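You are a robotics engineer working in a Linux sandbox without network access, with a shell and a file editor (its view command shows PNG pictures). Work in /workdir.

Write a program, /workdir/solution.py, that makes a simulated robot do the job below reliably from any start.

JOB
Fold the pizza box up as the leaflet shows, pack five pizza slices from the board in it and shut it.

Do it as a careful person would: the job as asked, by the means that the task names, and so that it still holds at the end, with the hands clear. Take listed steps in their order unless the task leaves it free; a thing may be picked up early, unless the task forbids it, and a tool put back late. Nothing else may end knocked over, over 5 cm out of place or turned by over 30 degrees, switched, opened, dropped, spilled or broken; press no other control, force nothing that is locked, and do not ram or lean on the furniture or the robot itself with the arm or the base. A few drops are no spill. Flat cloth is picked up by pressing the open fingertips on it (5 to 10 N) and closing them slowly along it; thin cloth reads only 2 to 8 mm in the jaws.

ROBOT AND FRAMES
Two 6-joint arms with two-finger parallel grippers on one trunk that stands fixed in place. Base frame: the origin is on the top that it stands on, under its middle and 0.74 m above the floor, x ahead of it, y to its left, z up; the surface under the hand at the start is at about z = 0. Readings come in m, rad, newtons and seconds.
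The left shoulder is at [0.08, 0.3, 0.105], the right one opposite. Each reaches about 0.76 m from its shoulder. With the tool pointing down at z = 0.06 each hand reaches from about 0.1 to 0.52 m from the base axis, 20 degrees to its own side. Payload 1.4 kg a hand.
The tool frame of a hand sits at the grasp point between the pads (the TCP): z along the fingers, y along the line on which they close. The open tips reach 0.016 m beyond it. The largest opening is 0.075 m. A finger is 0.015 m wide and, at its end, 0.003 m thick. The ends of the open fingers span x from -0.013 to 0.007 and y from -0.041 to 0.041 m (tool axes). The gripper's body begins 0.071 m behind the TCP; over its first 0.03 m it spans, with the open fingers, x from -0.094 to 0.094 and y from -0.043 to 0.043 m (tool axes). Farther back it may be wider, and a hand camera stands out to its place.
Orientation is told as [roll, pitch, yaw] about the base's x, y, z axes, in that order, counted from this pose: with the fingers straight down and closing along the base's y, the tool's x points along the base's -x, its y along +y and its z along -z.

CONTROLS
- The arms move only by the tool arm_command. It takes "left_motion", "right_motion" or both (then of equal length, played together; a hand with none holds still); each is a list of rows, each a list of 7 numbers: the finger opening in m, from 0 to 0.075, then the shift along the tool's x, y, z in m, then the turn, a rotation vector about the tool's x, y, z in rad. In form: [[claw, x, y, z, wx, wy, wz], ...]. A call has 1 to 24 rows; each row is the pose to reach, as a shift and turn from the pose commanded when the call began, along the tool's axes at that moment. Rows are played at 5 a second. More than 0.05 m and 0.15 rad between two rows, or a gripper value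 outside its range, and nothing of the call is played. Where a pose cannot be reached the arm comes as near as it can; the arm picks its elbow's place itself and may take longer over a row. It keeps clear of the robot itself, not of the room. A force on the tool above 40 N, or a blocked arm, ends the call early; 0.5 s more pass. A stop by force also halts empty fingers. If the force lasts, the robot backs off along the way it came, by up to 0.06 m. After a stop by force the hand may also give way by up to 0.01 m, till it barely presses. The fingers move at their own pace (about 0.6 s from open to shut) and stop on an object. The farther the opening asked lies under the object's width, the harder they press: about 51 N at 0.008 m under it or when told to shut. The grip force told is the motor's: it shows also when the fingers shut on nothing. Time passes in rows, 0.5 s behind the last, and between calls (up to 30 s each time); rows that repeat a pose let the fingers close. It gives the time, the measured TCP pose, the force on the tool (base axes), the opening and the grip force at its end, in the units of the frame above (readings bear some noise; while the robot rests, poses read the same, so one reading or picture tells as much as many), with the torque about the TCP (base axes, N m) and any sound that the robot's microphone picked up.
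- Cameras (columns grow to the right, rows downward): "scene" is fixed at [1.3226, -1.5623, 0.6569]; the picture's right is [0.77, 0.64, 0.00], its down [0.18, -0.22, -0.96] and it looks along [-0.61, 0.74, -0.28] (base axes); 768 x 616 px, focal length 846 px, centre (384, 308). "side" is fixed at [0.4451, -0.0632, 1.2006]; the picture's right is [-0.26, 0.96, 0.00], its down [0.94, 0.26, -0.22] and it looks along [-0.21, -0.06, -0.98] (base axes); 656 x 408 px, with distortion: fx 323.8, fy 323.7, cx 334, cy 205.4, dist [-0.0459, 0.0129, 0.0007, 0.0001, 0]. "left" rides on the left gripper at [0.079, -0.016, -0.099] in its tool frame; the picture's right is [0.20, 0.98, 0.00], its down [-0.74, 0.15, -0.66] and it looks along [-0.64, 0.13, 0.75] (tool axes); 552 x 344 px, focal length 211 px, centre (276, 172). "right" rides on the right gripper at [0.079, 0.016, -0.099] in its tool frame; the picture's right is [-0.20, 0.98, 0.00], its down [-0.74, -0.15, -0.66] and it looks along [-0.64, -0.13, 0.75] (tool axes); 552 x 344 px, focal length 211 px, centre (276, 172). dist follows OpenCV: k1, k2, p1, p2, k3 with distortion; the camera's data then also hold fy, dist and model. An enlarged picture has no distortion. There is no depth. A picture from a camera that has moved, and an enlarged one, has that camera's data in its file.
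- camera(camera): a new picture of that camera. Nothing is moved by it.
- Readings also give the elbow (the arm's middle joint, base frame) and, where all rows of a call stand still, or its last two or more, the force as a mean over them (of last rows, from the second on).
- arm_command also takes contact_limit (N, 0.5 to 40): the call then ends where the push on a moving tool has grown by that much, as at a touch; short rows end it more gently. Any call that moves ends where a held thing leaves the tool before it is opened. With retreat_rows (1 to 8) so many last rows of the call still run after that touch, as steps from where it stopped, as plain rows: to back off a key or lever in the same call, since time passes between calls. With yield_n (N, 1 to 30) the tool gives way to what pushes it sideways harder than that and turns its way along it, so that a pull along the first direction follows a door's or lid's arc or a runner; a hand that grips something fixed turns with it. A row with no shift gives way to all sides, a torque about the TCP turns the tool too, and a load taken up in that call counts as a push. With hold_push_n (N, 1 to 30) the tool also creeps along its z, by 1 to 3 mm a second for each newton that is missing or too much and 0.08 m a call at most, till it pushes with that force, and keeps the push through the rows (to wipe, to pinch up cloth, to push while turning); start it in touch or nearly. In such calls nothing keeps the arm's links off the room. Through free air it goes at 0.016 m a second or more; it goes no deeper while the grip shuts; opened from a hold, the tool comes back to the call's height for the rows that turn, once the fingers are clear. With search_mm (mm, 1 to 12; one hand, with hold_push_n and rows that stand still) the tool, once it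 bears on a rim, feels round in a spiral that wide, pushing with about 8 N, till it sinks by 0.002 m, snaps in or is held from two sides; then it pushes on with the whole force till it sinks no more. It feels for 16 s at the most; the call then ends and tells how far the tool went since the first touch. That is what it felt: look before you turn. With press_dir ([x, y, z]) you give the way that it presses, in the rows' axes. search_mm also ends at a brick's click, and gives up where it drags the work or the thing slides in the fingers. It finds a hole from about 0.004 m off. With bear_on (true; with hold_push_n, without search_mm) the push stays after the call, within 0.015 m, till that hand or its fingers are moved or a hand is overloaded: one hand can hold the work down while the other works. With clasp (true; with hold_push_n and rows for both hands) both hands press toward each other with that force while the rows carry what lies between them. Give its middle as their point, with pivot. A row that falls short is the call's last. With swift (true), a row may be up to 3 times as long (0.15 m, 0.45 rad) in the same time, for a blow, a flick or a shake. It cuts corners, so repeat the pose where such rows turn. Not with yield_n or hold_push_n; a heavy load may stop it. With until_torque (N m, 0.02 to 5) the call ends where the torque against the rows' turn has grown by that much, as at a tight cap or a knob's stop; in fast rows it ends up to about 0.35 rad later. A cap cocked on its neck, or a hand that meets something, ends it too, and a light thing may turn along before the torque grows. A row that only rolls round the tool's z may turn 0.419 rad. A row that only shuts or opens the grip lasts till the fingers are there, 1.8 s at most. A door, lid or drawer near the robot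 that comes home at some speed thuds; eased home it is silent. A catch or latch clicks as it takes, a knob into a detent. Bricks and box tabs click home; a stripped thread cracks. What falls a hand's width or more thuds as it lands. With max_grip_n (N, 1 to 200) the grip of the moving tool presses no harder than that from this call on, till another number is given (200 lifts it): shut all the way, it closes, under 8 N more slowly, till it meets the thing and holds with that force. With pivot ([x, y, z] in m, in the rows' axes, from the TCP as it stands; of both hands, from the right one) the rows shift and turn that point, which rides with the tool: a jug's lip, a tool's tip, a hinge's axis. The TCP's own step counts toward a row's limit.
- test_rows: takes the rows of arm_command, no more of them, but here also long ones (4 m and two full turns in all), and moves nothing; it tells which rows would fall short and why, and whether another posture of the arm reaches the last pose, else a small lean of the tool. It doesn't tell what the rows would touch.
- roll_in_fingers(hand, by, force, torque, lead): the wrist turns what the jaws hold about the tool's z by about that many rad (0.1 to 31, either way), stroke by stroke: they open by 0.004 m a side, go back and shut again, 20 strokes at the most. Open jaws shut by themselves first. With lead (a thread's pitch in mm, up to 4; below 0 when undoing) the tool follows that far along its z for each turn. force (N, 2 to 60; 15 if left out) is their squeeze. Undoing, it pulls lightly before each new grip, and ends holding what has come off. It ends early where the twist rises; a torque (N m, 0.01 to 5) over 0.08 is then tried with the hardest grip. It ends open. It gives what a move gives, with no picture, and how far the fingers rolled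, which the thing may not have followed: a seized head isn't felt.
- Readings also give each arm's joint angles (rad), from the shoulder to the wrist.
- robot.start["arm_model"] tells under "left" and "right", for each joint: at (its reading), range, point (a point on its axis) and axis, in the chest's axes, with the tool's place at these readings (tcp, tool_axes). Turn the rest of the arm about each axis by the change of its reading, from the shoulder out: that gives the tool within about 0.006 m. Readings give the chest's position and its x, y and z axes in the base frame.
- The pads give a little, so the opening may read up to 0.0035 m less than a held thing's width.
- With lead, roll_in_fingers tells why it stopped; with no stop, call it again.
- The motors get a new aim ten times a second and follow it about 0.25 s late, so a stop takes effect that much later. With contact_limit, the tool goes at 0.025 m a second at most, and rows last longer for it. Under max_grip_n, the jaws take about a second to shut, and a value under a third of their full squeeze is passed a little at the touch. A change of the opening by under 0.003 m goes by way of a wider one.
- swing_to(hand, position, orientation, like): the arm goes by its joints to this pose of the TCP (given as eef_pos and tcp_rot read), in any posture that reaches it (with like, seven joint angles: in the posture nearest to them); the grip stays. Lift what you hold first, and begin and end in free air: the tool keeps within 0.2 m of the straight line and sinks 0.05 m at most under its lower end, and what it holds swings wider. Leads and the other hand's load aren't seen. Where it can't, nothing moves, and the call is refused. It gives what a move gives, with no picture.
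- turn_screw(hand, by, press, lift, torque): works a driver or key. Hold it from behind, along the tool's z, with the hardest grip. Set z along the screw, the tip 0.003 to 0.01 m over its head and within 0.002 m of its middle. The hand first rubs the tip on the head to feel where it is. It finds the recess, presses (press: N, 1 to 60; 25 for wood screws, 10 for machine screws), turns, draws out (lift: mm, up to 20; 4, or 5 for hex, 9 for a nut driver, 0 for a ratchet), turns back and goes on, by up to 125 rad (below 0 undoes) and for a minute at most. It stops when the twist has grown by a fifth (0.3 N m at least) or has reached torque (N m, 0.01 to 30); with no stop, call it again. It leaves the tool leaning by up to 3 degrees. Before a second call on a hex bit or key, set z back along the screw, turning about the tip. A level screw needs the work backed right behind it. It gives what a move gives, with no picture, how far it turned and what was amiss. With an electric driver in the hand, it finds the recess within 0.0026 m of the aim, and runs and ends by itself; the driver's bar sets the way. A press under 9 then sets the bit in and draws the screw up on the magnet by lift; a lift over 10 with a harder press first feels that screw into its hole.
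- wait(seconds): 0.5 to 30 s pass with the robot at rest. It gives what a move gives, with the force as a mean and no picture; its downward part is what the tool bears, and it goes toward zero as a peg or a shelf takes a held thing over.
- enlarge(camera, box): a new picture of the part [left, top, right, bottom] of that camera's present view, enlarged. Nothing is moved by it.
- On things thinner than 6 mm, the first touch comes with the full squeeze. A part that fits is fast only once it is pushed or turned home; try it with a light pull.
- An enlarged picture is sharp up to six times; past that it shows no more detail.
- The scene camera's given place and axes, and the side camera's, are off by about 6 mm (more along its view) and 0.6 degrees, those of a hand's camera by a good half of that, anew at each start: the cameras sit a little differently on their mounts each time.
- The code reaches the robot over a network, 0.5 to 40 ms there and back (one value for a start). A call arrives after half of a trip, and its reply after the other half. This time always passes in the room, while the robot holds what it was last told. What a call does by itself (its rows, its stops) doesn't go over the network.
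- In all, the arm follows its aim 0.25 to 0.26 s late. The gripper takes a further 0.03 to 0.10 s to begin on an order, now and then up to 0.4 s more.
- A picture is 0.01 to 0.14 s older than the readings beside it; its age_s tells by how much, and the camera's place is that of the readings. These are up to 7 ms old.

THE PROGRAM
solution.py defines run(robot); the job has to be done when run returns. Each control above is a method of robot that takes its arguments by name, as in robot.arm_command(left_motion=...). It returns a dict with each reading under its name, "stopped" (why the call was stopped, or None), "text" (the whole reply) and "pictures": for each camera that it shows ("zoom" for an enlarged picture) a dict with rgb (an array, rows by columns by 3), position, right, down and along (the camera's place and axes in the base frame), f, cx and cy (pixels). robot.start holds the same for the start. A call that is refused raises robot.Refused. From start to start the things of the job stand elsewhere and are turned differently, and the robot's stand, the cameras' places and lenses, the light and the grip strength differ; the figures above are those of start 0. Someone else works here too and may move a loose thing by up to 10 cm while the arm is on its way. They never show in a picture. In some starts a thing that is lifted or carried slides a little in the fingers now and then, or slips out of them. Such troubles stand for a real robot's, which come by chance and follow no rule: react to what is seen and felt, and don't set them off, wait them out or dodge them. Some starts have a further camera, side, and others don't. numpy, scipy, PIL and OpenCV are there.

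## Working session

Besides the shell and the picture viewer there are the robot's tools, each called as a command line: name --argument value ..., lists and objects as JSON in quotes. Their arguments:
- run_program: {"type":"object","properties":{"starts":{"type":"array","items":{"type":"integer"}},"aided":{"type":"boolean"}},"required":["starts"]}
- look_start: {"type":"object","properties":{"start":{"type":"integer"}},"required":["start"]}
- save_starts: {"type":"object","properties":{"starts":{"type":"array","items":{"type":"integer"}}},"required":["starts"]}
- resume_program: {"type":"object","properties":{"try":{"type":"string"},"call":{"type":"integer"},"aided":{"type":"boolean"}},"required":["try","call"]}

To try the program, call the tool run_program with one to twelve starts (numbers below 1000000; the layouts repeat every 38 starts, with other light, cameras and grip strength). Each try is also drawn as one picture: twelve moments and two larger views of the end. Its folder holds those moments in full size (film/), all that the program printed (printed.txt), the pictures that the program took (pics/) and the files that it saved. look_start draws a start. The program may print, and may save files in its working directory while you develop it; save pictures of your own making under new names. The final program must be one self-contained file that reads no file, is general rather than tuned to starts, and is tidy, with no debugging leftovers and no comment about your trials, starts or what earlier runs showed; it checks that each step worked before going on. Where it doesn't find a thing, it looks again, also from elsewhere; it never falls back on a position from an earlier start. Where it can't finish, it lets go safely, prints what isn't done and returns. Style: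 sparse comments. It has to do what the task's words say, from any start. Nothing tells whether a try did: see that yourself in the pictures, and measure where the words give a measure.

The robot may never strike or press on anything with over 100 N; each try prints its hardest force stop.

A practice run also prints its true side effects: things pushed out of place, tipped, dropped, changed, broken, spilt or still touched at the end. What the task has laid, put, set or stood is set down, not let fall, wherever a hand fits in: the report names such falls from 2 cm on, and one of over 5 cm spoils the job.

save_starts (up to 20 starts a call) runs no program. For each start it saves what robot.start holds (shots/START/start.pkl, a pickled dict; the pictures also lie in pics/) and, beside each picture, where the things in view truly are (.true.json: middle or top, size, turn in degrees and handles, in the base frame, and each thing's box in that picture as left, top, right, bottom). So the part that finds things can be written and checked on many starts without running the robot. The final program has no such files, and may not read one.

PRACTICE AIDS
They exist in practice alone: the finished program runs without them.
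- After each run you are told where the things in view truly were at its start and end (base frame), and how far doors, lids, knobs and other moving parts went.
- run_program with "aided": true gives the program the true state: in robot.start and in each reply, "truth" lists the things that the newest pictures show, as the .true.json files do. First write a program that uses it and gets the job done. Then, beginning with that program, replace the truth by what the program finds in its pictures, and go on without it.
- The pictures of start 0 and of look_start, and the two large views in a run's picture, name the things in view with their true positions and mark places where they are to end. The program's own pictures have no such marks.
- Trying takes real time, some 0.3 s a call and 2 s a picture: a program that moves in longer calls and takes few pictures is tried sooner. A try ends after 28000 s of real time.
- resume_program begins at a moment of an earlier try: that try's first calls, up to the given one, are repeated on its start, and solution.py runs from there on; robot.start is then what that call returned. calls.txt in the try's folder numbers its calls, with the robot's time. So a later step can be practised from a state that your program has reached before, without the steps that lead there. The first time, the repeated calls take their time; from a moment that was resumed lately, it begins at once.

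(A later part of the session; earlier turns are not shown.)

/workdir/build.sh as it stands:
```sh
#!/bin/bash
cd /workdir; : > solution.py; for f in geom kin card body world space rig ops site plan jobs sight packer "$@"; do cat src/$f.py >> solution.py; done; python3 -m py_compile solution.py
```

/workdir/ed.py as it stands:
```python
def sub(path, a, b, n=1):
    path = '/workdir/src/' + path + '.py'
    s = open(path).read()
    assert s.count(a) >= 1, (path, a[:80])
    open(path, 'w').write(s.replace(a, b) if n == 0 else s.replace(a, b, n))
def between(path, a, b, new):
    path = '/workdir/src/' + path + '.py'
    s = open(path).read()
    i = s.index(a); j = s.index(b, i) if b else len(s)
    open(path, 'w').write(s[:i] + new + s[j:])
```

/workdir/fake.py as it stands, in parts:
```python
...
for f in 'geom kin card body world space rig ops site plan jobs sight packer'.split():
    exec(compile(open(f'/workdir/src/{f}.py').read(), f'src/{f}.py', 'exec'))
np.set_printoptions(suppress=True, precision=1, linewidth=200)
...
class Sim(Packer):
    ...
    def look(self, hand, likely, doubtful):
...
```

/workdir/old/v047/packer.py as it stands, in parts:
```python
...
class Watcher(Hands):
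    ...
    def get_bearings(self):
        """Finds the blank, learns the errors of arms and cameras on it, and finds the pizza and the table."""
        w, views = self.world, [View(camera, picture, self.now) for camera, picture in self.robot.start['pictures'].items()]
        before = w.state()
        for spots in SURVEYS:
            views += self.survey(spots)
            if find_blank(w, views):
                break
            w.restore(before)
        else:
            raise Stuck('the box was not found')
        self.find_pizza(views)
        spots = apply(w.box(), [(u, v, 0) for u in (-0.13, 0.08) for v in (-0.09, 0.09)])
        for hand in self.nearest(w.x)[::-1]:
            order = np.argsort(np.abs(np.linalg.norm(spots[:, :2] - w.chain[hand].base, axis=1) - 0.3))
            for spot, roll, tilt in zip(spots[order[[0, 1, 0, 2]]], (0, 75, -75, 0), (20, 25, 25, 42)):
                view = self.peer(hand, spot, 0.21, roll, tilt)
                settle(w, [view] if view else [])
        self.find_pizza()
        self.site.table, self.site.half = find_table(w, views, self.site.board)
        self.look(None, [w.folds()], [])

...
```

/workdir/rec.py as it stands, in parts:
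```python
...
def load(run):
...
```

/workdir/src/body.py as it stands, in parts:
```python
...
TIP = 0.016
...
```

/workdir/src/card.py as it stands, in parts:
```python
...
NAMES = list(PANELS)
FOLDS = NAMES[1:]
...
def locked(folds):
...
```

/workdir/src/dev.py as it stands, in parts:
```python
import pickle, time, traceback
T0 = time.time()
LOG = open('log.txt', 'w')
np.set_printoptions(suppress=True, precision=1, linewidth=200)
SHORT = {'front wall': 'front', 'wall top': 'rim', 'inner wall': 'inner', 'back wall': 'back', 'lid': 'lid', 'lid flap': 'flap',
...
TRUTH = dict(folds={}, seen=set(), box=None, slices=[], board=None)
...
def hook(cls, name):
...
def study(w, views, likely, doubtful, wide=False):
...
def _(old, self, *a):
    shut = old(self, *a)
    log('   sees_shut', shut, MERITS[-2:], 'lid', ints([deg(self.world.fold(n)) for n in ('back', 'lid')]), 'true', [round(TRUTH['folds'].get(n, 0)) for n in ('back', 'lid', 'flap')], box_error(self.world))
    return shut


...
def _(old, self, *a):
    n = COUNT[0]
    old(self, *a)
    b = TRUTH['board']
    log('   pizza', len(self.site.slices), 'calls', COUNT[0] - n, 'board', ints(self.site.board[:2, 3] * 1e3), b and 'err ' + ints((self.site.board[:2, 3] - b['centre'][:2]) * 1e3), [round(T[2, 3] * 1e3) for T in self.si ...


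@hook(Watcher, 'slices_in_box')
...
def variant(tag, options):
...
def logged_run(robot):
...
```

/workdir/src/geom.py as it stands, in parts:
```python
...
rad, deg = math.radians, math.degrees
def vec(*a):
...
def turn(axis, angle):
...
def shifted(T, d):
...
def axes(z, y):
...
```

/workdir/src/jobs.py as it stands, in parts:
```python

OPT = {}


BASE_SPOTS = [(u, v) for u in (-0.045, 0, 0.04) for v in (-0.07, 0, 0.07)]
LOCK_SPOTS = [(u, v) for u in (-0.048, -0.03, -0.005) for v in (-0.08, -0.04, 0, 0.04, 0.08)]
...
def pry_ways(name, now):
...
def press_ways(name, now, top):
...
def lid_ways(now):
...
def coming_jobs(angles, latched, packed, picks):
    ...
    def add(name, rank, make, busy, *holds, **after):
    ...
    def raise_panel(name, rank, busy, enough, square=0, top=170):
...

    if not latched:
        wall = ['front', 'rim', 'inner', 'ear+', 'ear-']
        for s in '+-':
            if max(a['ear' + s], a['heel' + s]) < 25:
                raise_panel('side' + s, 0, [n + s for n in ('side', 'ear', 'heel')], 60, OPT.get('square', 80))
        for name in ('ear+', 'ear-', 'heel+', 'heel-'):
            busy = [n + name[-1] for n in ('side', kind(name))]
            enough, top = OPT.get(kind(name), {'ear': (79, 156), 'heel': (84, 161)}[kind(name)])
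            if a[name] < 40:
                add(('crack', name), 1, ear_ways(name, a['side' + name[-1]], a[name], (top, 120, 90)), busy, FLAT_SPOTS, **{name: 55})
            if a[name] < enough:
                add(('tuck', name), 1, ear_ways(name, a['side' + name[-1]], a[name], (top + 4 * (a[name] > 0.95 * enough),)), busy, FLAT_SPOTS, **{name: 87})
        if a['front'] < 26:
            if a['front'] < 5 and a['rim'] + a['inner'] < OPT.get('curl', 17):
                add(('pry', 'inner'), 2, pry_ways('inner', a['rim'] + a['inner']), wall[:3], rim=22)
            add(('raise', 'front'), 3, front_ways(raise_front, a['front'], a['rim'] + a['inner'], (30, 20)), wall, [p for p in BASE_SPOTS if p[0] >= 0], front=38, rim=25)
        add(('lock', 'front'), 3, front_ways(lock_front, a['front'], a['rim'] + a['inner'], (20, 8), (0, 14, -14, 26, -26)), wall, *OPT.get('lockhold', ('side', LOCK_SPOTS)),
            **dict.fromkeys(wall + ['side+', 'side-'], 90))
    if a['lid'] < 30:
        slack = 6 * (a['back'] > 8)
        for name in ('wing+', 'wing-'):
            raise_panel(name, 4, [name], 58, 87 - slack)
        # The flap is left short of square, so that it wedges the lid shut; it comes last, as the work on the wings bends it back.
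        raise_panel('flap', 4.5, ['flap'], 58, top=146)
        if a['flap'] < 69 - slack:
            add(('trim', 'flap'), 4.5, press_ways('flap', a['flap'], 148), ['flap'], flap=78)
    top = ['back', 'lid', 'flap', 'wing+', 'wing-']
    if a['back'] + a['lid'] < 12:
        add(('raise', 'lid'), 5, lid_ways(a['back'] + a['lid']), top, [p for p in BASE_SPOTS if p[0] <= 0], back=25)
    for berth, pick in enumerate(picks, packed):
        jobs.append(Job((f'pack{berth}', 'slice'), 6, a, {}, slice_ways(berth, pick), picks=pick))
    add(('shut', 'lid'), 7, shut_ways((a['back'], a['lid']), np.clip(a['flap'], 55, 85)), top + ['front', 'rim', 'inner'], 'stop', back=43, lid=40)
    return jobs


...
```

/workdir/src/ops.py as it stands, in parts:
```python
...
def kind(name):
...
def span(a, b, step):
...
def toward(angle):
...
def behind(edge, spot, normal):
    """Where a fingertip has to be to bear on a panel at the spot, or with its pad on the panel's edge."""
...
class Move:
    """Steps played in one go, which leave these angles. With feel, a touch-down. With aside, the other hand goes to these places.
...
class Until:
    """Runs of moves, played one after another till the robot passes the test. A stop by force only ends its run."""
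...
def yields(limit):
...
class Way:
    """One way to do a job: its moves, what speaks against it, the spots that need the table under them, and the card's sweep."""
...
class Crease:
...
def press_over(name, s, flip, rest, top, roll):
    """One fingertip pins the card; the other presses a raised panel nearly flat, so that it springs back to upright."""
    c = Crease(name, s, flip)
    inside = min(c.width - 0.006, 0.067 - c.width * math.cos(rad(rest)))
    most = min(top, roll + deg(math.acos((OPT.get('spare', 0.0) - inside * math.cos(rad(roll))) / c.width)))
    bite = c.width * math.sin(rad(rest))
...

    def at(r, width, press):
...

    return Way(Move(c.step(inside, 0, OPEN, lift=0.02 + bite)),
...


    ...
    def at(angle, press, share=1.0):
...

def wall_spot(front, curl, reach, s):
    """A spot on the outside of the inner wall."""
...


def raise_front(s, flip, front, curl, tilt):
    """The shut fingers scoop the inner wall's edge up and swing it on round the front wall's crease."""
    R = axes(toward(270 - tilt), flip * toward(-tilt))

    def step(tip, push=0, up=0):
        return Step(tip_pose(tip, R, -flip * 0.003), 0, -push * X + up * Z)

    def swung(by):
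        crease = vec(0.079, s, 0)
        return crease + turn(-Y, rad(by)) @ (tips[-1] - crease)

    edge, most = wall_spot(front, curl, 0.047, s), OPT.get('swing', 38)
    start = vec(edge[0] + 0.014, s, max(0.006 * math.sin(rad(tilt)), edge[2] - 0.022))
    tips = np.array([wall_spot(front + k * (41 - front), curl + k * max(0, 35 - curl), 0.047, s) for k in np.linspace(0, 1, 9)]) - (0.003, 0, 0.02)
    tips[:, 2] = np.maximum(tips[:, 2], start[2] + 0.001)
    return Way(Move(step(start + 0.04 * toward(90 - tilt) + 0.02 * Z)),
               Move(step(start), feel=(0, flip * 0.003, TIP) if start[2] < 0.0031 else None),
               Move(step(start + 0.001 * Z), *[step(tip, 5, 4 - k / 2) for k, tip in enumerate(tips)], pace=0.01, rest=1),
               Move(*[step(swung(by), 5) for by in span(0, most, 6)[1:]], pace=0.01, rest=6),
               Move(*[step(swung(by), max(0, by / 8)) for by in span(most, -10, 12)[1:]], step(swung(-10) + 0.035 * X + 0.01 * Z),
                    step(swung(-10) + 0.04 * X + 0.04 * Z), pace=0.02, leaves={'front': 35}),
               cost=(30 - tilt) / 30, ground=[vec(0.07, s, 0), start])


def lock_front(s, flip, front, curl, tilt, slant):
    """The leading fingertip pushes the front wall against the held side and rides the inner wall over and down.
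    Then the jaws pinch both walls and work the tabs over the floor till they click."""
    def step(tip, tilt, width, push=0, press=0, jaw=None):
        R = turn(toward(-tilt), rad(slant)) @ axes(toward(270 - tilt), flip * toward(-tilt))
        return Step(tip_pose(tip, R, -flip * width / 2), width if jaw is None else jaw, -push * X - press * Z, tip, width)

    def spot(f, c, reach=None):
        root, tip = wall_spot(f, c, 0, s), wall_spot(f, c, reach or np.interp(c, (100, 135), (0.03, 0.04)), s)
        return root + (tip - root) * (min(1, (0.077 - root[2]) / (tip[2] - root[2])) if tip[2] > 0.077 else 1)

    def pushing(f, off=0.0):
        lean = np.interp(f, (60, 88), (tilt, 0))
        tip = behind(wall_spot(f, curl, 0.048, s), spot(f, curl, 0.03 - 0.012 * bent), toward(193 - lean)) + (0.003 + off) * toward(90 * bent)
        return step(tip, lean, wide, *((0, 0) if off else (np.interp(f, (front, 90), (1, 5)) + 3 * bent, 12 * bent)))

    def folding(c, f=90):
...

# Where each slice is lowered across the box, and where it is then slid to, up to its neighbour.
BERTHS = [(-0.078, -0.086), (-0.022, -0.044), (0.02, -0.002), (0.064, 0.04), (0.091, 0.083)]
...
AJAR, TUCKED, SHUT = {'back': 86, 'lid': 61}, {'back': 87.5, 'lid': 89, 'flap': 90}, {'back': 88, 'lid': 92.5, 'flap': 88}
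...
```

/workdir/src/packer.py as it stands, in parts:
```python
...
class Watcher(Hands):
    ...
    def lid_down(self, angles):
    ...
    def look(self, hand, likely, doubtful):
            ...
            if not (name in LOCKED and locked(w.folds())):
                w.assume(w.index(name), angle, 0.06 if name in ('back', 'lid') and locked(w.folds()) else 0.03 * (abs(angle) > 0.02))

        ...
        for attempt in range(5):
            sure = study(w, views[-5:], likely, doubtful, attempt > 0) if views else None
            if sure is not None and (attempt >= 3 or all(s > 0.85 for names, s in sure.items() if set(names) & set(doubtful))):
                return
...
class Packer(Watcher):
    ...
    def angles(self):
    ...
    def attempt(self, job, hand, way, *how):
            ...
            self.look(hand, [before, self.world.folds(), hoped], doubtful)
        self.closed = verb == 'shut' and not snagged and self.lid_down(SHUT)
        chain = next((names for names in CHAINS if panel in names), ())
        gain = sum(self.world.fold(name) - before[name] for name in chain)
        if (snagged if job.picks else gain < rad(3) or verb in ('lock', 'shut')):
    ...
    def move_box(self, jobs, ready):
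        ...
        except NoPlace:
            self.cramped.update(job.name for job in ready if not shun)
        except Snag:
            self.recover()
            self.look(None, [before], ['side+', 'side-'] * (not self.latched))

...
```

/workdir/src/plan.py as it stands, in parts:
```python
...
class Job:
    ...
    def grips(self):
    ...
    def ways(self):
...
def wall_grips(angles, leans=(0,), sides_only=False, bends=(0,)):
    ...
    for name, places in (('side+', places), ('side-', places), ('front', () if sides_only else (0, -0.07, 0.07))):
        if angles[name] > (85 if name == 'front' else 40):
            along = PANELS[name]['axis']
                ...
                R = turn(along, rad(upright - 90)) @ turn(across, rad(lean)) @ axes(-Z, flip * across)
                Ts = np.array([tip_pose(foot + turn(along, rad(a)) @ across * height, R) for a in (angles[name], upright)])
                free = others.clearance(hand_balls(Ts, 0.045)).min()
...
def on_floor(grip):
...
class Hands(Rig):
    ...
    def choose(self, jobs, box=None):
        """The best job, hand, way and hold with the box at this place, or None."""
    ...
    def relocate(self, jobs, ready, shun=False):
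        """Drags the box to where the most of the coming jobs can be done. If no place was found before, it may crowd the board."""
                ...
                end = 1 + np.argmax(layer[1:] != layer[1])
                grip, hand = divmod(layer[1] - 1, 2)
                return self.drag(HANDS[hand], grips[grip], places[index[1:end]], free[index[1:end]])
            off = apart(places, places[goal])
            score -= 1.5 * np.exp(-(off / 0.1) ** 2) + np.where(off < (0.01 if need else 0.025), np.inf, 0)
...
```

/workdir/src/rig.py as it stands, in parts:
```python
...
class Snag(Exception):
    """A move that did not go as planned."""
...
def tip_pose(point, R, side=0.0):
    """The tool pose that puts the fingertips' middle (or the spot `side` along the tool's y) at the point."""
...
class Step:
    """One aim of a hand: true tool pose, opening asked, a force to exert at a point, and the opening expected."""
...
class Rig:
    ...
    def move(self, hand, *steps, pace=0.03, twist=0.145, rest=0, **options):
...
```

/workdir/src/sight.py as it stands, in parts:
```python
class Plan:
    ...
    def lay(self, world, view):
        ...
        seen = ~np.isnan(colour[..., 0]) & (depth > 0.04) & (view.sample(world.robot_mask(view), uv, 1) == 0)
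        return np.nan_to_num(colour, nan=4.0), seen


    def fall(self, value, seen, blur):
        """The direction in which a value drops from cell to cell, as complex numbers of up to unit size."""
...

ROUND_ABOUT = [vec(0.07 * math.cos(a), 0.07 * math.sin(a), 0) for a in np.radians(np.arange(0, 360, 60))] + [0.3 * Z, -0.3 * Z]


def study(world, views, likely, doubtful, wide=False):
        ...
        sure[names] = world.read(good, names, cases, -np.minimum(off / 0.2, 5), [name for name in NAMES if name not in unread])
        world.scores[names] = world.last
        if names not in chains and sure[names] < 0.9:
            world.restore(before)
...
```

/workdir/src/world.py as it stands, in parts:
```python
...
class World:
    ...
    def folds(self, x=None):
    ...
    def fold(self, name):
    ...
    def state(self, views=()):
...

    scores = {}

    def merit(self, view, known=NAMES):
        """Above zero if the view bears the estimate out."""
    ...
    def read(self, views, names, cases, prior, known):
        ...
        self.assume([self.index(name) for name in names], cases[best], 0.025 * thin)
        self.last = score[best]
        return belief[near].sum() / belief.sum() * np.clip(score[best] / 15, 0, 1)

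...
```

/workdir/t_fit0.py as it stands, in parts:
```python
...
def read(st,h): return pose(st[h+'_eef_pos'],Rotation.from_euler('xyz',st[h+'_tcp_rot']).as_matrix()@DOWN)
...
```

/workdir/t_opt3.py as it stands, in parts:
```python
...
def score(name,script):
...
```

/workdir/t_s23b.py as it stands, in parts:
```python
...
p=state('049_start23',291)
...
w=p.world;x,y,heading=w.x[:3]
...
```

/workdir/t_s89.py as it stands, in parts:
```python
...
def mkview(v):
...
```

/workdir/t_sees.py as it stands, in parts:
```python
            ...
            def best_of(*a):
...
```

```bash
cd /workdir && cat > edit53.py <<'E'
from ed import *
between('ops', "def raise_front(", "# Where each slice is lowered", '''def raise_front(s, flip, front, curl, tilt):
    """The shut fingers scoop up the inner wall's edge, or its root if it is curled, and swing it on round the front wall's crease."""
    R = axes(toward(270 - tilt), flip * toward(-tilt))

    def step(tip, push=0, up=0):
        return Step(tip_pose(tip, R, -flip * 0.003), 0, -push * X + up * Z)

    def swung(by):
        crease = vec(0.079, s, 0)
        return crease + turn(-Y, rad(by)) @ (tips[-1] - crease)

    reach, depth, most = (0, 0.012, 62) if curl > CURLED else (0.047, 0.02, 38)
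    edge = wall_spot(front, curl, reach, s)
    start = vec(edge[0] + 0.014, s, max(0.006 * math.sin(rad(tilt)), edge[2] - depth - 0.002))
    tips = np.array([wall_spot(front + k * (41 - front), curl + k * max(0, 35 - curl), reach, s) for k in np.linspace(0, 1, 9)]) - (0.003, 0, depth)
    tips[:, 2] = np.maximum(tips[:, 2], start[2] + 0.001)
    return Way(Move(step(start + 0.04 * toward(90 - tilt) + 0.02 * Z)),
               Move(step(start), feel=(0, flip * 0.003, TIP) if start[2] < 0.0031 else None),
               Move(step(start + 0.001 * Z), *[step(tip, 5, 4 - k / 2) for k, tip in enumerate(tips)], pace=0.01, rest=1),
               Move(*[step(swung(by), 5) for by in span(0, most, 6)[1:]], pace=0.01, rest=6),
               Move(*[step(swung(by), max(0, 5 * by / most)) for by in span(most, -10, 12)[1:]], step(swung(-10) + 0.035 * X + 0.01 * Z),
                    step(swung(-10) + 0.04 * X + 0.04 * Z), pace=0.02, leaves={'front': 35}),
               cost=(30 - tilt) / 30, ground=[vec(0.07, s, 0), start])


def lock_front(s, flip, front, curl, tilt, slant):
    """The leading fingertip pushes the front wall against the held side and rides the inner wall over and down; if that is curled,
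    the other finger does the pushing. Then the jaws pinch both walls and work the tabs over the floor till they click."""
    def step(tip, tilt, width, push=0, press=0, jaw=None):
        R = turn(toward(-tilt), rad(slant)) @ axes(toward(270 - tilt), flip * toward(-tilt))
        return Step(tip_pose(tip, R, -flip * width / 2), width if jaw is None else jaw, -push * X - press * Z, tip, width)

    def spot(f, c):
        root, tip = wall_spot(f, c, 0, s), wall_spot(f, c, np.interp(c, (100, 135), (0.03, 0.04)), s)
        return root + (tip - root) * (min(1, (0.077 - root[2]) / (tip[2] - root[2])) if tip[2] > 0.077 else 1)

    def pushing(f, off=0.0):
        lean = np.interp(f, (60, 88), (tilt, 0))
        tip = behind(wall_spot(f, curl, 0.048, s), spot(f, curl), toward(193 - lean)) + (0.003 + off) * X
        return step(tip, lean, wide, 0 if off else np.interp(f, (first, 90), (1, 5)))

    def sweeping(x, z, lean, push=0, press=0):
        return step(vec(x, s, z), lean, 0.038 / math.cos(rad(lean)), push, press)

    def folding(c, f=90):
        tip, lean = spot(f, c) + np.interp(c, (60, 90), (0.002, 0)) * X, np.interp(c, (110, 150), (0, -5))
        width = min(wide, np.interp(c, (80, 100, 130), (0.06, 0.02, 0)) + (vec(0.0805, s, 0.052) - tip) @ toward(-lean))
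        push = np.interp(c, (60, 120), (5, 3)) * np.interp(f, (85, 90), (0, 1))
        return step(tip, lean, width, push, np.interp(c, (min(curl, 55), 60, 120, 160), (2, 10, 10, 4)))

    def astride(z, width=0.034):
        return step(home - (width - 0.01) / 2 * X + z * Z, 0, width)

    def pinch(lean=0, press=0):
        return step(home, lean, 0.01, 2, press, 0)

    def rock(press, grip, afresh=True):
        return [Move(*[astride(0, 0.018)] * 2, pinch(), rest=4, max_grip_n=200)] * afresh + [
            Move(*[pinch(lean, press) for lean in (0, -15, -15, 5, 5, -15, -15, 5, 5, 0)], rest=1, max_grip_n=grip)]

    wide, home, first, steep = 0.056, spot(90, 180), min(front - 12, 55), 25 + tilt / 2
    sweep = [(*wall_spot(90, c, 0.05, v), 0.006) for c in range(0, 180, 15) for v in np.linspace(-0.12, 0.12, 17)]
    down = [folding(c) for c in span(100, 135, 6)[1:]]
    ease = [folding(76, 88), folding(76, 88), *[folding(c, 85) for c in (76, 84, 92, 92, 80, 80, 88, 96, 100, 100)]]
    if curl > CURLED:
        over = [Move(sweeping(0.13, 0.1, steep)),
                Move(sweeping(0.13, 0.062, steep), rest=1),
                Move(sweeping(0.08, 0.062, steep, 1), sweeping(0.0425, 0.062, steep, 5), pace=0.008, rest=2),
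                Move(*[sweeping(0.0425, 0.062 - 0.022 * k, steep * (1 - k), 5, 8 * k) for k in np.linspace(0.2, 1, 5)], *down[-2:],
                     pace=0.006, rest=1, max_grip_n=12)]
    else:
        over = [Move(Step(shifted(pushing(first, 0.022).T, 0.04 * Z), wide)),
                Move(pushing(first, 0.022), rest=1),
                Move(*map(pushing, span(first, 90, 6)), pace=0.008, rest=2),
                Move(*map(folding, span(curl + 5, 75, 6)), pace=0.005, rest=1),
                Until(yields(18), [Move(*map(folding, (80, 84, 88, 92, 92, 80, 80, 88, 96, 96, 84, 84, 92, 96, 100)), pace=0.005, rest=2)],
                      *[[Move(*ease, pace=0.008, rest=2)]] * 3),
                Until(yields(20), [Move(*down, rest=1, max_grip_n=12)], *[[Move(*ease, *down, pace=0.012, rest=1)]] * 3)]
    return Way(*over,
               Move(*map(folding, span(135, 160, 7)[1:]), rest=1),
               Until(lambda rig, hand: rig.clicks >= 2, [Move(pinch(-5), rest=5, max_grip_n=200)], rock(0, 200, False), rock(8, 14, False),
                     rock(20, 20), rock(0, 30), rock(28, 30), rock(14, 8), rock(20, 200), rock(28, 16)),
               Move(pinch(), *map(astride, (0, 0, 0, 0.06)), max_grip_n=200),
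               cost=(20 - tilt) / 30 + abs(s) * 5 + abs(slant) / 20, ground=[vec(0.07, s, 0)], sweep=sweep)


''')
sub('ops', 'def wall_spot(front, curl, reach, s):', '# The inner wall counts as curled from this angle to the front wall on.\nCURLED = 55\n\n\ndef wall_spot(front, curl, reach, s):')
between('jobs', "    if a['lid'] < 30:", "    for berth, pick", '''    top, lid = ['back', 'lid', 'flap', 'wing+', 'wing-'], a['back'] + a['lid']
    if lid < 12:
        a.update(back=0, lid=0)
        for name in ('wing+', 'wing-'):
            raise_panel(name, 4, [name], 58, 87)
        # The flap is left short of square, so that it wedges the lid shut; it comes last, as the work on the wings bends it back.
        raise_panel('flap', 4.5, ['flap'], 58, top=146)
        if a['flap'] < 69:
            add(('trim', 'flap'), 4.5, press_ways('flap', a['flap'], 148), ['flap'], flap=78)
        add(('raise', 'lid'), 5, lid_ways(lid), top, [p for p in BASE_SPOTS if p[0] <= 0], back=25)
''')
sub('jobs', "        if a['front'] < 26:\n            if a['front'] < 5 and a['rim'] + a['inner'] < OPT.get('curl', 17):\n                add(('pry', 'inner'), 2, pry_ways('inner', a['rim'] + a['inner']), wall[:3], rim=22)\n",
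 "        curl = a['rim'] + a['inner']\n        if a['front'] < (38 if curl > CURLED else 26):\n            if a['front'] < 5 and curl < 17:\n                add(('pry', 'inner'), 2, pry_ways('inner', curl), wall[:3], rim=22)\n")
sub('plan', "if angles[name] > (85 if name == 'front' else 40):", "if angles[name] > (85 if name == 'front' else 32):")
sub('plan', "Ts = np.array([tip_pose(foot + turn(along, rad(a)) @ across * height, R) for a in (angles[name], upright)])",
 "Ts = np.array([tip_pose(foot + turn(along, rad(a)) @ across * (height + 0.007 * (a < 50)), R) for a in (angles[name], upright)])")
sub('plan', "                grip, hand = divmod(layer[1] - 1, 2)\n", "                grip, hand = divmod(layer[1] - 1, 2)\n                end = min(end, 6) if on_floor(grips[grip]) else end\n")
sub('packer', "0.06 if name in ('back', 'lid') and locked(w.folds()) else", "0.06 if name in ('back', 'lid') and w.fold('back') + w.fold('lid') > 0.15 else")
sub('packer', "            sure = study(w, views[-5:], likely, doubtful, attempt > 0) if views else None\n",
 "            sure = study(w, views[-5:], likely, doubtful, attempt > 0) if views else None\n"
 "            if sure is None and attempt == 3 and best_of(w, views[-3:], [(move, 0.03, NAMES) for move in FAR_ABOUT])[1] > 100:\n"
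 "                before = w.state()\n"
 "                sure = study(w, views[-5:], likely, doubtful)\n")
sub('sight', "+ [0.3 * Z, -0.3 * Z]\n", "+ [0.3 * Z, -0.3 * Z]\nFAR_ABOUT = [1.3 * move + a * Z for move in [0 * Z] + ROUND_ABOUT[:6] for a in np.radians(np.arange(-100, 101, 20))]\n")
sub('sight', "        return np.nan_to_num(colour, nan=4.0), seen\n\n\n", "        return np.nan_to_num(colour, nan=4.0), seen\n\n")
sub('sight', "        world.scores[names] = world.last\n", "")
sub('world', "    scores = {}\n\n", "")
sub('world', "        self.last = score[best]\n", "")
sub('packer', "            self.cramped.update(job.name for job in ready if not shun)\n",
 "            self.cramped.update(job.name for job in ready if not shun)\n            if self.cramped[ready[0].name] == 2:\n                self.look(None, [before], [job.name[1] for job in ready if job.name[1] in FOLDS] + ['lid'])\n")
import re
for f in ('ops','jobs'):
    s=open(f'src/{f}.py').read()
    s=s.replace("OPT.get(kind(name), {'ear': (79, 156), 'heel': (84, 161)}[kind(name)])","{'ear': (79, 156), 'heel': (84, 161)}[kind(name)]")
    s=s.replace("*OPT.get('lockhold', ('side', LOCK_SPOTS))","'side', LOCK_SPOTS")
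    s=s.replace("(OPT.get('spare', 0.0) - inside * math.cos(rad(roll))) / c.width","-inside * math.cos(rad(roll)) / c.width")
    s=re.sub(r"OPT\.get\('\w+', ([-0-9.]+)\)",r"\1",s)
    s=s.replace("\nOPT = {}\n","")
    open(f'src/{f}.py','w').write(s)
sub('dev', "T0 = time.time()\n", "T0 = time.time()\nOPT = {}\n")
sub('dev', "    old(self, *a)\n    b = TRUTH['board']", "    count = old(self, *a)\n    b = TRUTH['board']")
sub('dev', "for T in self.site.slices])\n", "for T in self.site.slices])\n    return count\n")
E
python3 edit53.py; grep -n "OPT" src/{geom,kin,card,body,world,space,rig,ops,site,plan,jobs,sight,packer}.py fake.py; head -5 src/jobs.py; grep -n "LOST" runs/052_start65/log.txt; python3 - <<'E'
import pickle
d=pickle.load(open('/workdir/runs/052_start65/rec.pkl','rb'))
print([(v['call'],v['camera']) for v in d['views'][-12:]])
E
```

```text
BASE_SPOTS = [(u, v) for u in (-0.045, 0, 0.04) for v in (-0.07, 0, 0.07)]
LOCK_SPOTS = [(u, v) for u in (-0.048, -0.03, -0.005) for v in (-0.08, -0.04, 0, 0.04, 0.08)]
FLAT_SPOTS = BASE_SPOTS + [(u, v) for u in (-0.18, -0.105, 0.105, 0.155) for v in (-0.06, 0, 0.06)]
27:   study risc LOST
28:   study riscri LOST
29:   study riscririsc LOST
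30:   study scririscle LOST
31:   study ririscleri LOST
[(50, 'scene'), (52, 'right'), (59, 'right'), (60, 'scene'), (69, 'right'), (70, 'scene'), (72, 'right'), (74, 'right'), (75, 'scene'), (77, 'left'), (81, 'right'), (85, 'left')]
```

```bash
cd /workdir && python3 - <<'E'
from ed import *
sub('packer', "        self.closed = verb == 'shut' and not snagged and self.lid_down(SHUT)\n",
"        self.closed = verb == 'shut' and not snagged and self.lid_down(SHUT)\n        self.latched |= bool(verb == 'lock' and locked(before) and locked(self.world.folds()))\n")
E
sed -n 63,65p src/card.py
cat > t_s65.py <<'E'
exec(open('t_s89.py').read().split("if __name__")[0])
R=pickle.load(open('runs/052_start65/rec.pkl','rb'))
p=state('052_start65',81,R); w=p.world
views=[mkview(v) for v in R['views'] if 75<=v['call']<=81]
t=time.time(); print(w.x[:3]*[1e3,1e3,57.3],{k:round(v) for k,v in p.angles().items() if abs(v)>3})
g,m=best_of(w,views,[(move,0.03,NAMES) for move in FAR_ABOUT])
print(len(g),m,w.x[:3]*[1e3,1e3,57.3],p.v['truth']['box']['centre'],p.v['truth']['box']['yaw']-90,time.time()-t)
E
(python3 t_s65.py > a.txt 2>&1 &)
cat > t_lock.py <<'E'
exec(open('state.py').read())
for call in (290,312):
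    p=state('052_start60',call)
    jobs=p.jobs(); job=jobs[0]; print(job.name,len(job.ways),{k:round(v) for k,v in job.angles.items()})
    c=p.choose([job]); print(c and (c[1],c[2].cost))
    way=c[2] if c else job.ways[0]
    for m in way.moves[:5]:
        print([tuple(int(a) for a in s.at[[0,2]]*1e3) for s in m.steps], round(m.steps[-1].jaw*1e3))
    if not c:
        p.drag=lambda *a: print('drag',a[0],a[2][0],a[2][-1])
        p.relocate(jobs,[job])
E
python3 t_lock.py; sleep 25; cat a.txt
```

```text
def locked(folds):
    return folds['front'] > rad(80) and folds['rim'] + folds['inner'] > rad(165)

('lock', 'front') 84 {'front': 51, 'rim': 44, 'inner': 59, 'back': 0, 'lid': 0, 'flap': 0, 'side+': 83, 'ear+': 93, 'heel+': 86, 'wing+': 0, 'side-': 82, 'ear-': 87, 'heel-': 89, 'wing-': 0}
('left', 1.6500000000000001)
[(130, 100)] 46
[(130, 62)] 46
[(80, 62), (42, 62)] 46
[(42, 57), (42, 53), (42, 48), (42, 44), (42, 40), (41, 29), (43, 24)] 39
[(46, 21), (49, 18), (53, 16), (57, 14)] 26
('lock', 'front') 84 {'front': 51, 'rim': 43, 'inner': 59, 'back': 0, 'lid': 0, 'flap': 0, 'side+': 83, 'ear+': 93, 'heel+': 86, 'wing+': 0, 'side-': 82, 'ear-': 87, 'heel-': 89, 'wing-': 0}
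('left', 1.6500000000000001)
[(130, 100)] 46
[(130, 62)] 46
[(80, 62), (42, 62)] 46
[(42, 57), (42, 53), (42, 48), (42, 44), (42, 40), (41, 29), (43, 24)] 39
[(46, 21), (49, 18), (53, 16), (57, 14)] 26
```

```bash
cd /workdir && python3 - <<'E'
from ed import *
between('e18', "def run(robot):", None, '''@hook(Hands, 'play')
def _(old, self, hand, move, box, vigour):
    if OPT.get('abort') and self.job_name[0] == 'lock' and isinstance(move, Until) and len(move.runs) > 6:
        if OPT.pop('abort') == 'pinch':
            s = move.steps[0]
            old(self, hand, Move(Step(shifted(s.T, -0.001 * X), 0.011), rest=4), box, vigour)
        raise Snag('FORCED')
    old(self, hand, move, box, vigour)


def run(robot):
    OPT['limit'] = 1700
    variant('e36', [dict(abort='fold'), dict(no_side=1), dict(), dict(no_side=1, abort='pinch')])
    logged_run(robot)
''')
E
./build.sh dev e18 && python3 -c "import solution"; cat a.txt
```

```text
[ 377.4 -266.5  164.2] {'side-': 37}
3 690.2641625265319 [ 353.8 -314.5   98.2] [0.346, -0.311, 0.002] -262.0 42.6481397151947
```

run_program --starts '[114,115,116,117,119,120,121,123,124,125,140,141]' --aided true

```text
start 114: the program ran to its end; ended at 1102 s after 684 calls; force stops 3, the hardest at 45 N; side effects: none; picture: runs/053_start114/film.png
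truly, at the start (base frame, m): pizza box middle [0.256, -0.2, 0.002], turned 87.0 degrees; pizza slice middle [0.381, 0.085, 0.022], turned -90.0 degrees; pizza box inside top [0.254, -0.2, 0.003], turned 87.0 degrees; pizza slice middle [0.243, 0.202, 0.022], turned -91.0 degrees; pizza slice middle [0.387, 0.168, 0.022], turned -97.0 degrees; pizza slice middle [0.237, 0.125, 0.022], turned -95.0 degrees; pizza slice middle [0.237, 0.048, 0.022], turned -92.0 degrees; pizza box left front ear middle [0.354, -0.355, 0.002], turned to -0.0 degrees (shut 90.0, open 0.0); pizza box inner wall middle [0.415, -0.207, 0.002], turned to -0.0 degrees (shut 90.0, open 0.0); pizza box wall top middle [0.387, -0.206, 0.002], turned to -0.0 degrees (shut 90.0, open 0.0); pizza box front wall middle [0.359, -0.205, 0.002], turned to -0.0 degrees (shut 90.0, open 0.0); pizza box left side middle [0.249, -0.351, 0.002], turned to 0.0 degrees (shut 90.0, open 0.0); board middle [0.312, 0.122, 0.006], turned -93.0 degrees; pizza box right front ear middle [0.367, -0.054, 0.002], turned to -0.0 degrees (shut 90.0, open 0.0); pizza box left back ear middle [0.146, -0.346, 0.002], turned to 0.0 degrees (shut 90.0, open 0.0); pizza box back wall middle [0.152, -0.195, 0.002], turned to -0.0 degrees (shut 90.0, open 0.0)
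truly, at the end (base frame, m): pizza box middle [0.29, -0.164, 0.002], turned 179.0 degrees; pizza slice middle [0.382, -0.167, 0.013], turned -1.0 degrees; pizza box inside top [0.29, -0.166, 0.003], turned 179.0 degrees; pizza slice middle [0.34, -0.167, 0.013], turned 179.0 degrees; pizza slice middle [0.297, -0.171, 0.013], turned -1.0 degrees; pizza slice middle [0.254, -0.173, 0.013], turned 179.0 degrees; pizza slice middle [0.206, -0.17, 0.013], turned 179.0 degrees; pizza box lid middle [0.29, -0.172, 0.05], turned to 92.8 degrees (shut 90.0, open 0.0); pizza box wall top middle [0.29, -0.088, 0.051], turned to 81.3 degrees (shut 90.0, open 0.0); pizza box front wall middle [0.29, -0.085, 0.026], turned to 89.5 degrees (shut 90.0, open 0.0); pizza box inner wall middle [0.29, -0.092, 0.028], turned to 97.8 degrees (shut 90.0, open 0.0); pizza box lid flap middle [0.29, -0.097, 0.03], turned to 86.9 degrees (shut 90.0, open 0.0); pizza box back wall middle [0.289, -0.245, 0.026], turned to 87.4 degrees (shut 90.0, open 0.0); pizza box right front ear middle [0.193, -0.088, 0.026], turned to 89.6 degrees (shut 90.0, open 0.0); pizza box left front ear middle [0.388, -0.09, 0.026], turned to 89.6 degrees (shut 90.0, open 0.0); pizza box right lid wing middle [0.169, -0.167, 0.031], turned to 92.9 degrees (shut 90.0, open 0.0)
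truly, parts that move: pizza box left front ear turns from 90 (shut) to 0 (open) degrees: -0 at the start, -6.5 to 146.1 on the way, 89.6 at the end; pizza box inner wall turns from 90 (shut) to 0 (open) degrees: -0 at the start, -0 to 109.7 on the way, 97.8 at the end; pizza box wall top turns from 90 (shut) to 0 (open) degrees: -0 at the start, -0.3 to 96.6 on the way, 81.3 at the end; pizza box front wall turns from 90 (shut) to 0 (open) degrees: -0 at the start, -1.7 to 90.6 on the way, 89.5 at the end; pizza box left side turns from 90 (shut) to 0 (open) degrees: 0 at the start, 0 to 138.9 on the way, 90 at the end; pizza box right front ear turns from 90 (shut) to 0 (open) degrees: -0 at the start, -10.3 to 155.7 on the way, 89.6 at the end; pizza box left back ear turns from 90 (shut) to 0 (open) degrees: 0 at the start, -6.6 to 168.4 on the way, 89.3 at the end; pizza box back wall turns from 90 (shut) to 0 (open) degrees: -0 at the start, -1 to 90.5 on the way, 87.4 at the end
The box is folded, packed and shut.

start 115: the program ran to its end; ended at 925 s after 569 calls; force stops 1, the hardest at 40 N; side effects: none; picture: runs/053_start115/film.png
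truly, at the start (base frame, m): pizza box middle [0.298, -0.133, 0.002], turned 91.0 degrees; pizza slice middle [0.358, 0.288, 0.022], turned 102.0 degrees; pizza box inside top [0.297, -0.133, 0.003], turned 91.0 degrees; pizza slice middle [0.39, 0.138, 0.022], turned 103.0 degrees; pizza slice middle [0.227, 0.217, 0.022], turned 104.0 degrees; pizza slice middle [0.241, 0.136, 0.022], turned 97.0 degrees; pizza slice middle [0.377, 0.214, 0.022], turned 99.0 degrees; pizza box left front ear middle [0.405, -0.283, 0.002], turned to -0.0 degrees (shut 90.0, open 0.0); pizza box left side middle [0.3, -0.284, 0.002], turned to 0.0 degrees (shut 90.0, open 0.0); board middle [0.303, 0.199, 0.006], turned 101.0 degrees; pizza box front wall middle [0.402, -0.132, 0.002], turned to -0.0 degrees (shut 90.0, open 0.0); pizza box wall top middle [0.43, -0.132, 0.002], turned to -0.0 degrees (shut 90.0, open 0.0); pizza box inner wall middle [0.457, -0.132, 0.002], turned to -0.0 degrees (shut 90.0, open 0.0); pizza box left back ear middle [0.197, -0.285, 0.002], turned to 0.0 degrees (shut 90.0, open 0.0); pizza box back wall middle [0.195, -0.134, 0.002], turned to -0.0 degrees (shut 90.0, open 0.0); pizza box right front ear middle [0.402, 0.019, 0.002], turned to -0.0 degrees (shut 90.0, open 0.0)
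truly, at the end (base frame, m): pizza box middle [0.27, -0.129, 0.002], turned -164.0 degrees; pizza slice middle [0.358, -0.106, 0.013], turned 17.0 degrees; pizza box inside top [0.271, -0.13, 0.003], turned -164.0 degrees; pizza slice middle [0.317, -0.115, 0.013], turned -163.0 degrees; pizza slice middle [0.278, -0.131, 0.013], turned -163.0 degrees; pizza slice middle [0.237, -0.141, 0.013], turned 17.0 degrees; pizza slice middle [0.19, -0.15, 0.013], turned 17.0 degrees; pizza box lid middle [0.272, -0.136, 0.05], turned to 92.7 degrees (shut 90.0, open 0.0); pizza box wall top middle [0.249, -0.056, 0.051], turned to 83.3 degrees (shut 90.0, open 0.0); pizza box front wall middle [0.248, -0.052, 0.026], turned to 89.4 degrees (shut 90.0, open 0.0); pizza box lid flap middle [0.252, -0.064, 0.03], turned to 87.0 degrees (shut 90.0, open 0.0); pizza box inner wall middle [0.25, -0.059, 0.027], turned to 95.8 degrees (shut 90.0, open 0.0); pizza box left front ear middle [0.343, -0.029, 0.026], turned to 89.6 degrees (shut 90.0, open 0.0); pizza box left lid wing middle [0.389, -0.099, 0.032], turned to 90.6 degrees (shut 90.0, open 0.0); pizza box back wall middle [0.293, -0.206, 0.026], turned to 87.4 degrees (shut 90.0, open 0.0); pizza box left side middle [0.392, -0.094, 0.026], turned to 89.8 degrees (shut 90.0, open 0.0)
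truly, parts that move: pizza box left front ear turns from 90 (shut) to 0 (open) degrees: -0 at the start, -9.9 to 159.1 on the way, 89.6 at the end; pizza box left side turns from 90 (shut) to 0 (open) degrees: 0 at the start, 0 to 140.7 on the way, 89.8 at the end; pizza box front wall turns from 90 (shut) to 0 (open) degrees: -0 at the start, -1 to 90.5 on the way, 89.4 at the end; pizza box wall top turns from 90 (shut) to 0 (open) degrees: -0 at the start, -0.1 to 97.2 on the way, 83.3 at the end; pizza box inner wall turns from 90 (shut) to 0 (open) degrees: -0 at the start, -0.6 to 110.8 on the way, 95.8 at the end; pizza box left back ear turns from 90 (shut) to 0 (open) degrees: 0 at the start, -10.1 to 160.9 on the way, 87.7 at the end; pizza box back wall turns from 90 (shut) to 0 (open) degrees: -0 at the start, -1.1 to 90.5 on the way, 87.4 at the end; pizza box right front ear turns from 90 (shut) to 0 (open) degrees: -0 at the start, -11.5 to 155.4 on the way, 89.6 at the end
The box is folded, packed and shut.

start 116: the program ran to its end; ended at 932 s after 498 calls; force stops 1, the hardest at 40 N; side effects: none; picture: runs/053_start116/film.png
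truly, at the start (base frame, m): pizza box middle [0.431, -0.309, 0.002], turned 103.0 degrees; pizza slice middle [0.482, 0.127, 0.022], turned 144.0 degrees; pizza box inside top [0.43, -0.309, 0.003], turned 103.0 degrees; pizza slice middle [0.423, 0.175, 0.022], turned 140.0 degrees; pizza slice middle [0.372, 0.028, 0.022], turned 138.0 degrees; pizza slice middle [0.359, 0.219, 0.022], turned 143.0 degrees; pizza slice middle [0.307, 0.08, 0.022], turned 145.0 degrees; pizza box back wall middle [0.33, -0.331, 0.002], turned to -0.0 degrees (shut 90.0, open 0.0); pizza box right side middle [0.398, -0.161, 0.002], turned to 0.0 degrees (shut 90.0, open 0.0); pizza box front wall middle [0.533, -0.286, 0.002], turned to -0.0 degrees (shut 90.0, open 0.0); pizza box right back ear middle [0.298, -0.184, 0.002], turned to 0.0 degrees (shut 90.0, open 0.0); pizza box wall top middle [0.56, -0.28, 0.002], turned to -0.0 degrees (shut 90.0, open 0.0); board middle [0.377, 0.116, 0.006], turned 142.0 degrees; pizza box lid middle [0.234, -0.353, 0.002], turned to 0.0 degrees (shut 90.0, open 0.0); pizza box left side middle [0.464, -0.456, 0.002], turned to 0.0 degrees (shut 90.0, open 0.0); pizza box left back ear middle [0.364, -0.479, 0.002], turned to 0.0 degrees (shut 90.0, open 0.0)
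truly, at the end (base frame, m): pizza box middle [0.291, -0.164, 0.002], turned 175.0 degrees; pizza slice middle [0.381, -0.173, 0.013], turned -3.0 degrees; pizza box inside top [0.291, -0.166, 0.003], turned 175.0 degrees; pizza slice middle [0.339, -0.17, 0.013], turned -3.0 degrees; pizza slice middle [0.297, -0.17, 0.013], turned -3.0 degrees; pizza slice middle [0.254, -0.167, 0.013], turned -5.0 degrees; pizza slice middle [0.206, -0.159, 0.013], turned -4.0 degrees; pizza box lid middle [0.29, -0.171, 0.051], turned to 92.3 degrees (shut 90.0, open 0.0); pizza box wall top middle [0.297, -0.088, 0.051], turned to 82.0 degrees (shut 90.0, open 0.0); pizza box front wall middle [0.298, -0.085, 0.026], turned to 89.5 degrees (shut 90.0, open 0.0); pizza box lid flap middle [0.297, -0.096, 0.031], turned to 87.3 degrees (shut 90.0, open 0.0); pizza box inner wall middle [0.297, -0.092, 0.027], turned to 97.1 degrees (shut 90.0, open 0.0); pizza box back wall middle [0.284, -0.244, 0.026], turned to 87.4 degrees (shut 90.0, open 0.0); pizza box left front ear middle [0.394, -0.097, 0.026], turned to 89.6 degrees (shut 90.0, open 0.0); pizza box right front ear middle [0.2, -0.08, 0.026], turned to 89.6 degrees (shut 90.0, open 0.0); pizza box right lid wing middle [0.169, -0.158, 0.032], turned to 89.5 degrees (shut 90.0, open 0.0)
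truly, parts that move: pizza box back wall turns from 90 (shut) to 0 (open) degrees: -0 at the start, -1.1 to 90.5 on the way, 87.4 at the end; pizza box right side turns from 90 (shut) to 0 (open) degrees: 0 at the start, 0 to 141.9 on the way, 89.6 at the end; pizza box front wall turns from 90 (shut) to 0 (open) degrees: -0 at the start, -1.6 to 90.5 on the way, 89.5 at the end; pizza box right back ear turns from 90 (shut) to 0 (open) degrees: 0 at the start, -12.8 to 159.6 on the way, 86.9 at the end; pizza box wall top turns from 90 (shut) to 0 (open) degrees: -0 at the start, -0.3 to 97.3 on the way, 82 at the end; pizza box lid turns from 90 (shut) to 0 (open) degrees: 0 at the start, -0.9 to 92.3 on the way, 92.3 at the end; pizza box left side turns from 90 (shut) to 0 (open) degrees: 0 at the start, 0 to 142.2 on the way, 90 at the end; pizza box left back ear turns from 90 (shut) to 0 (open) degrees: 0 at the start, -13.3 to 167.3 on the way, 88.3 at the end
The box is folded, packed and shut.

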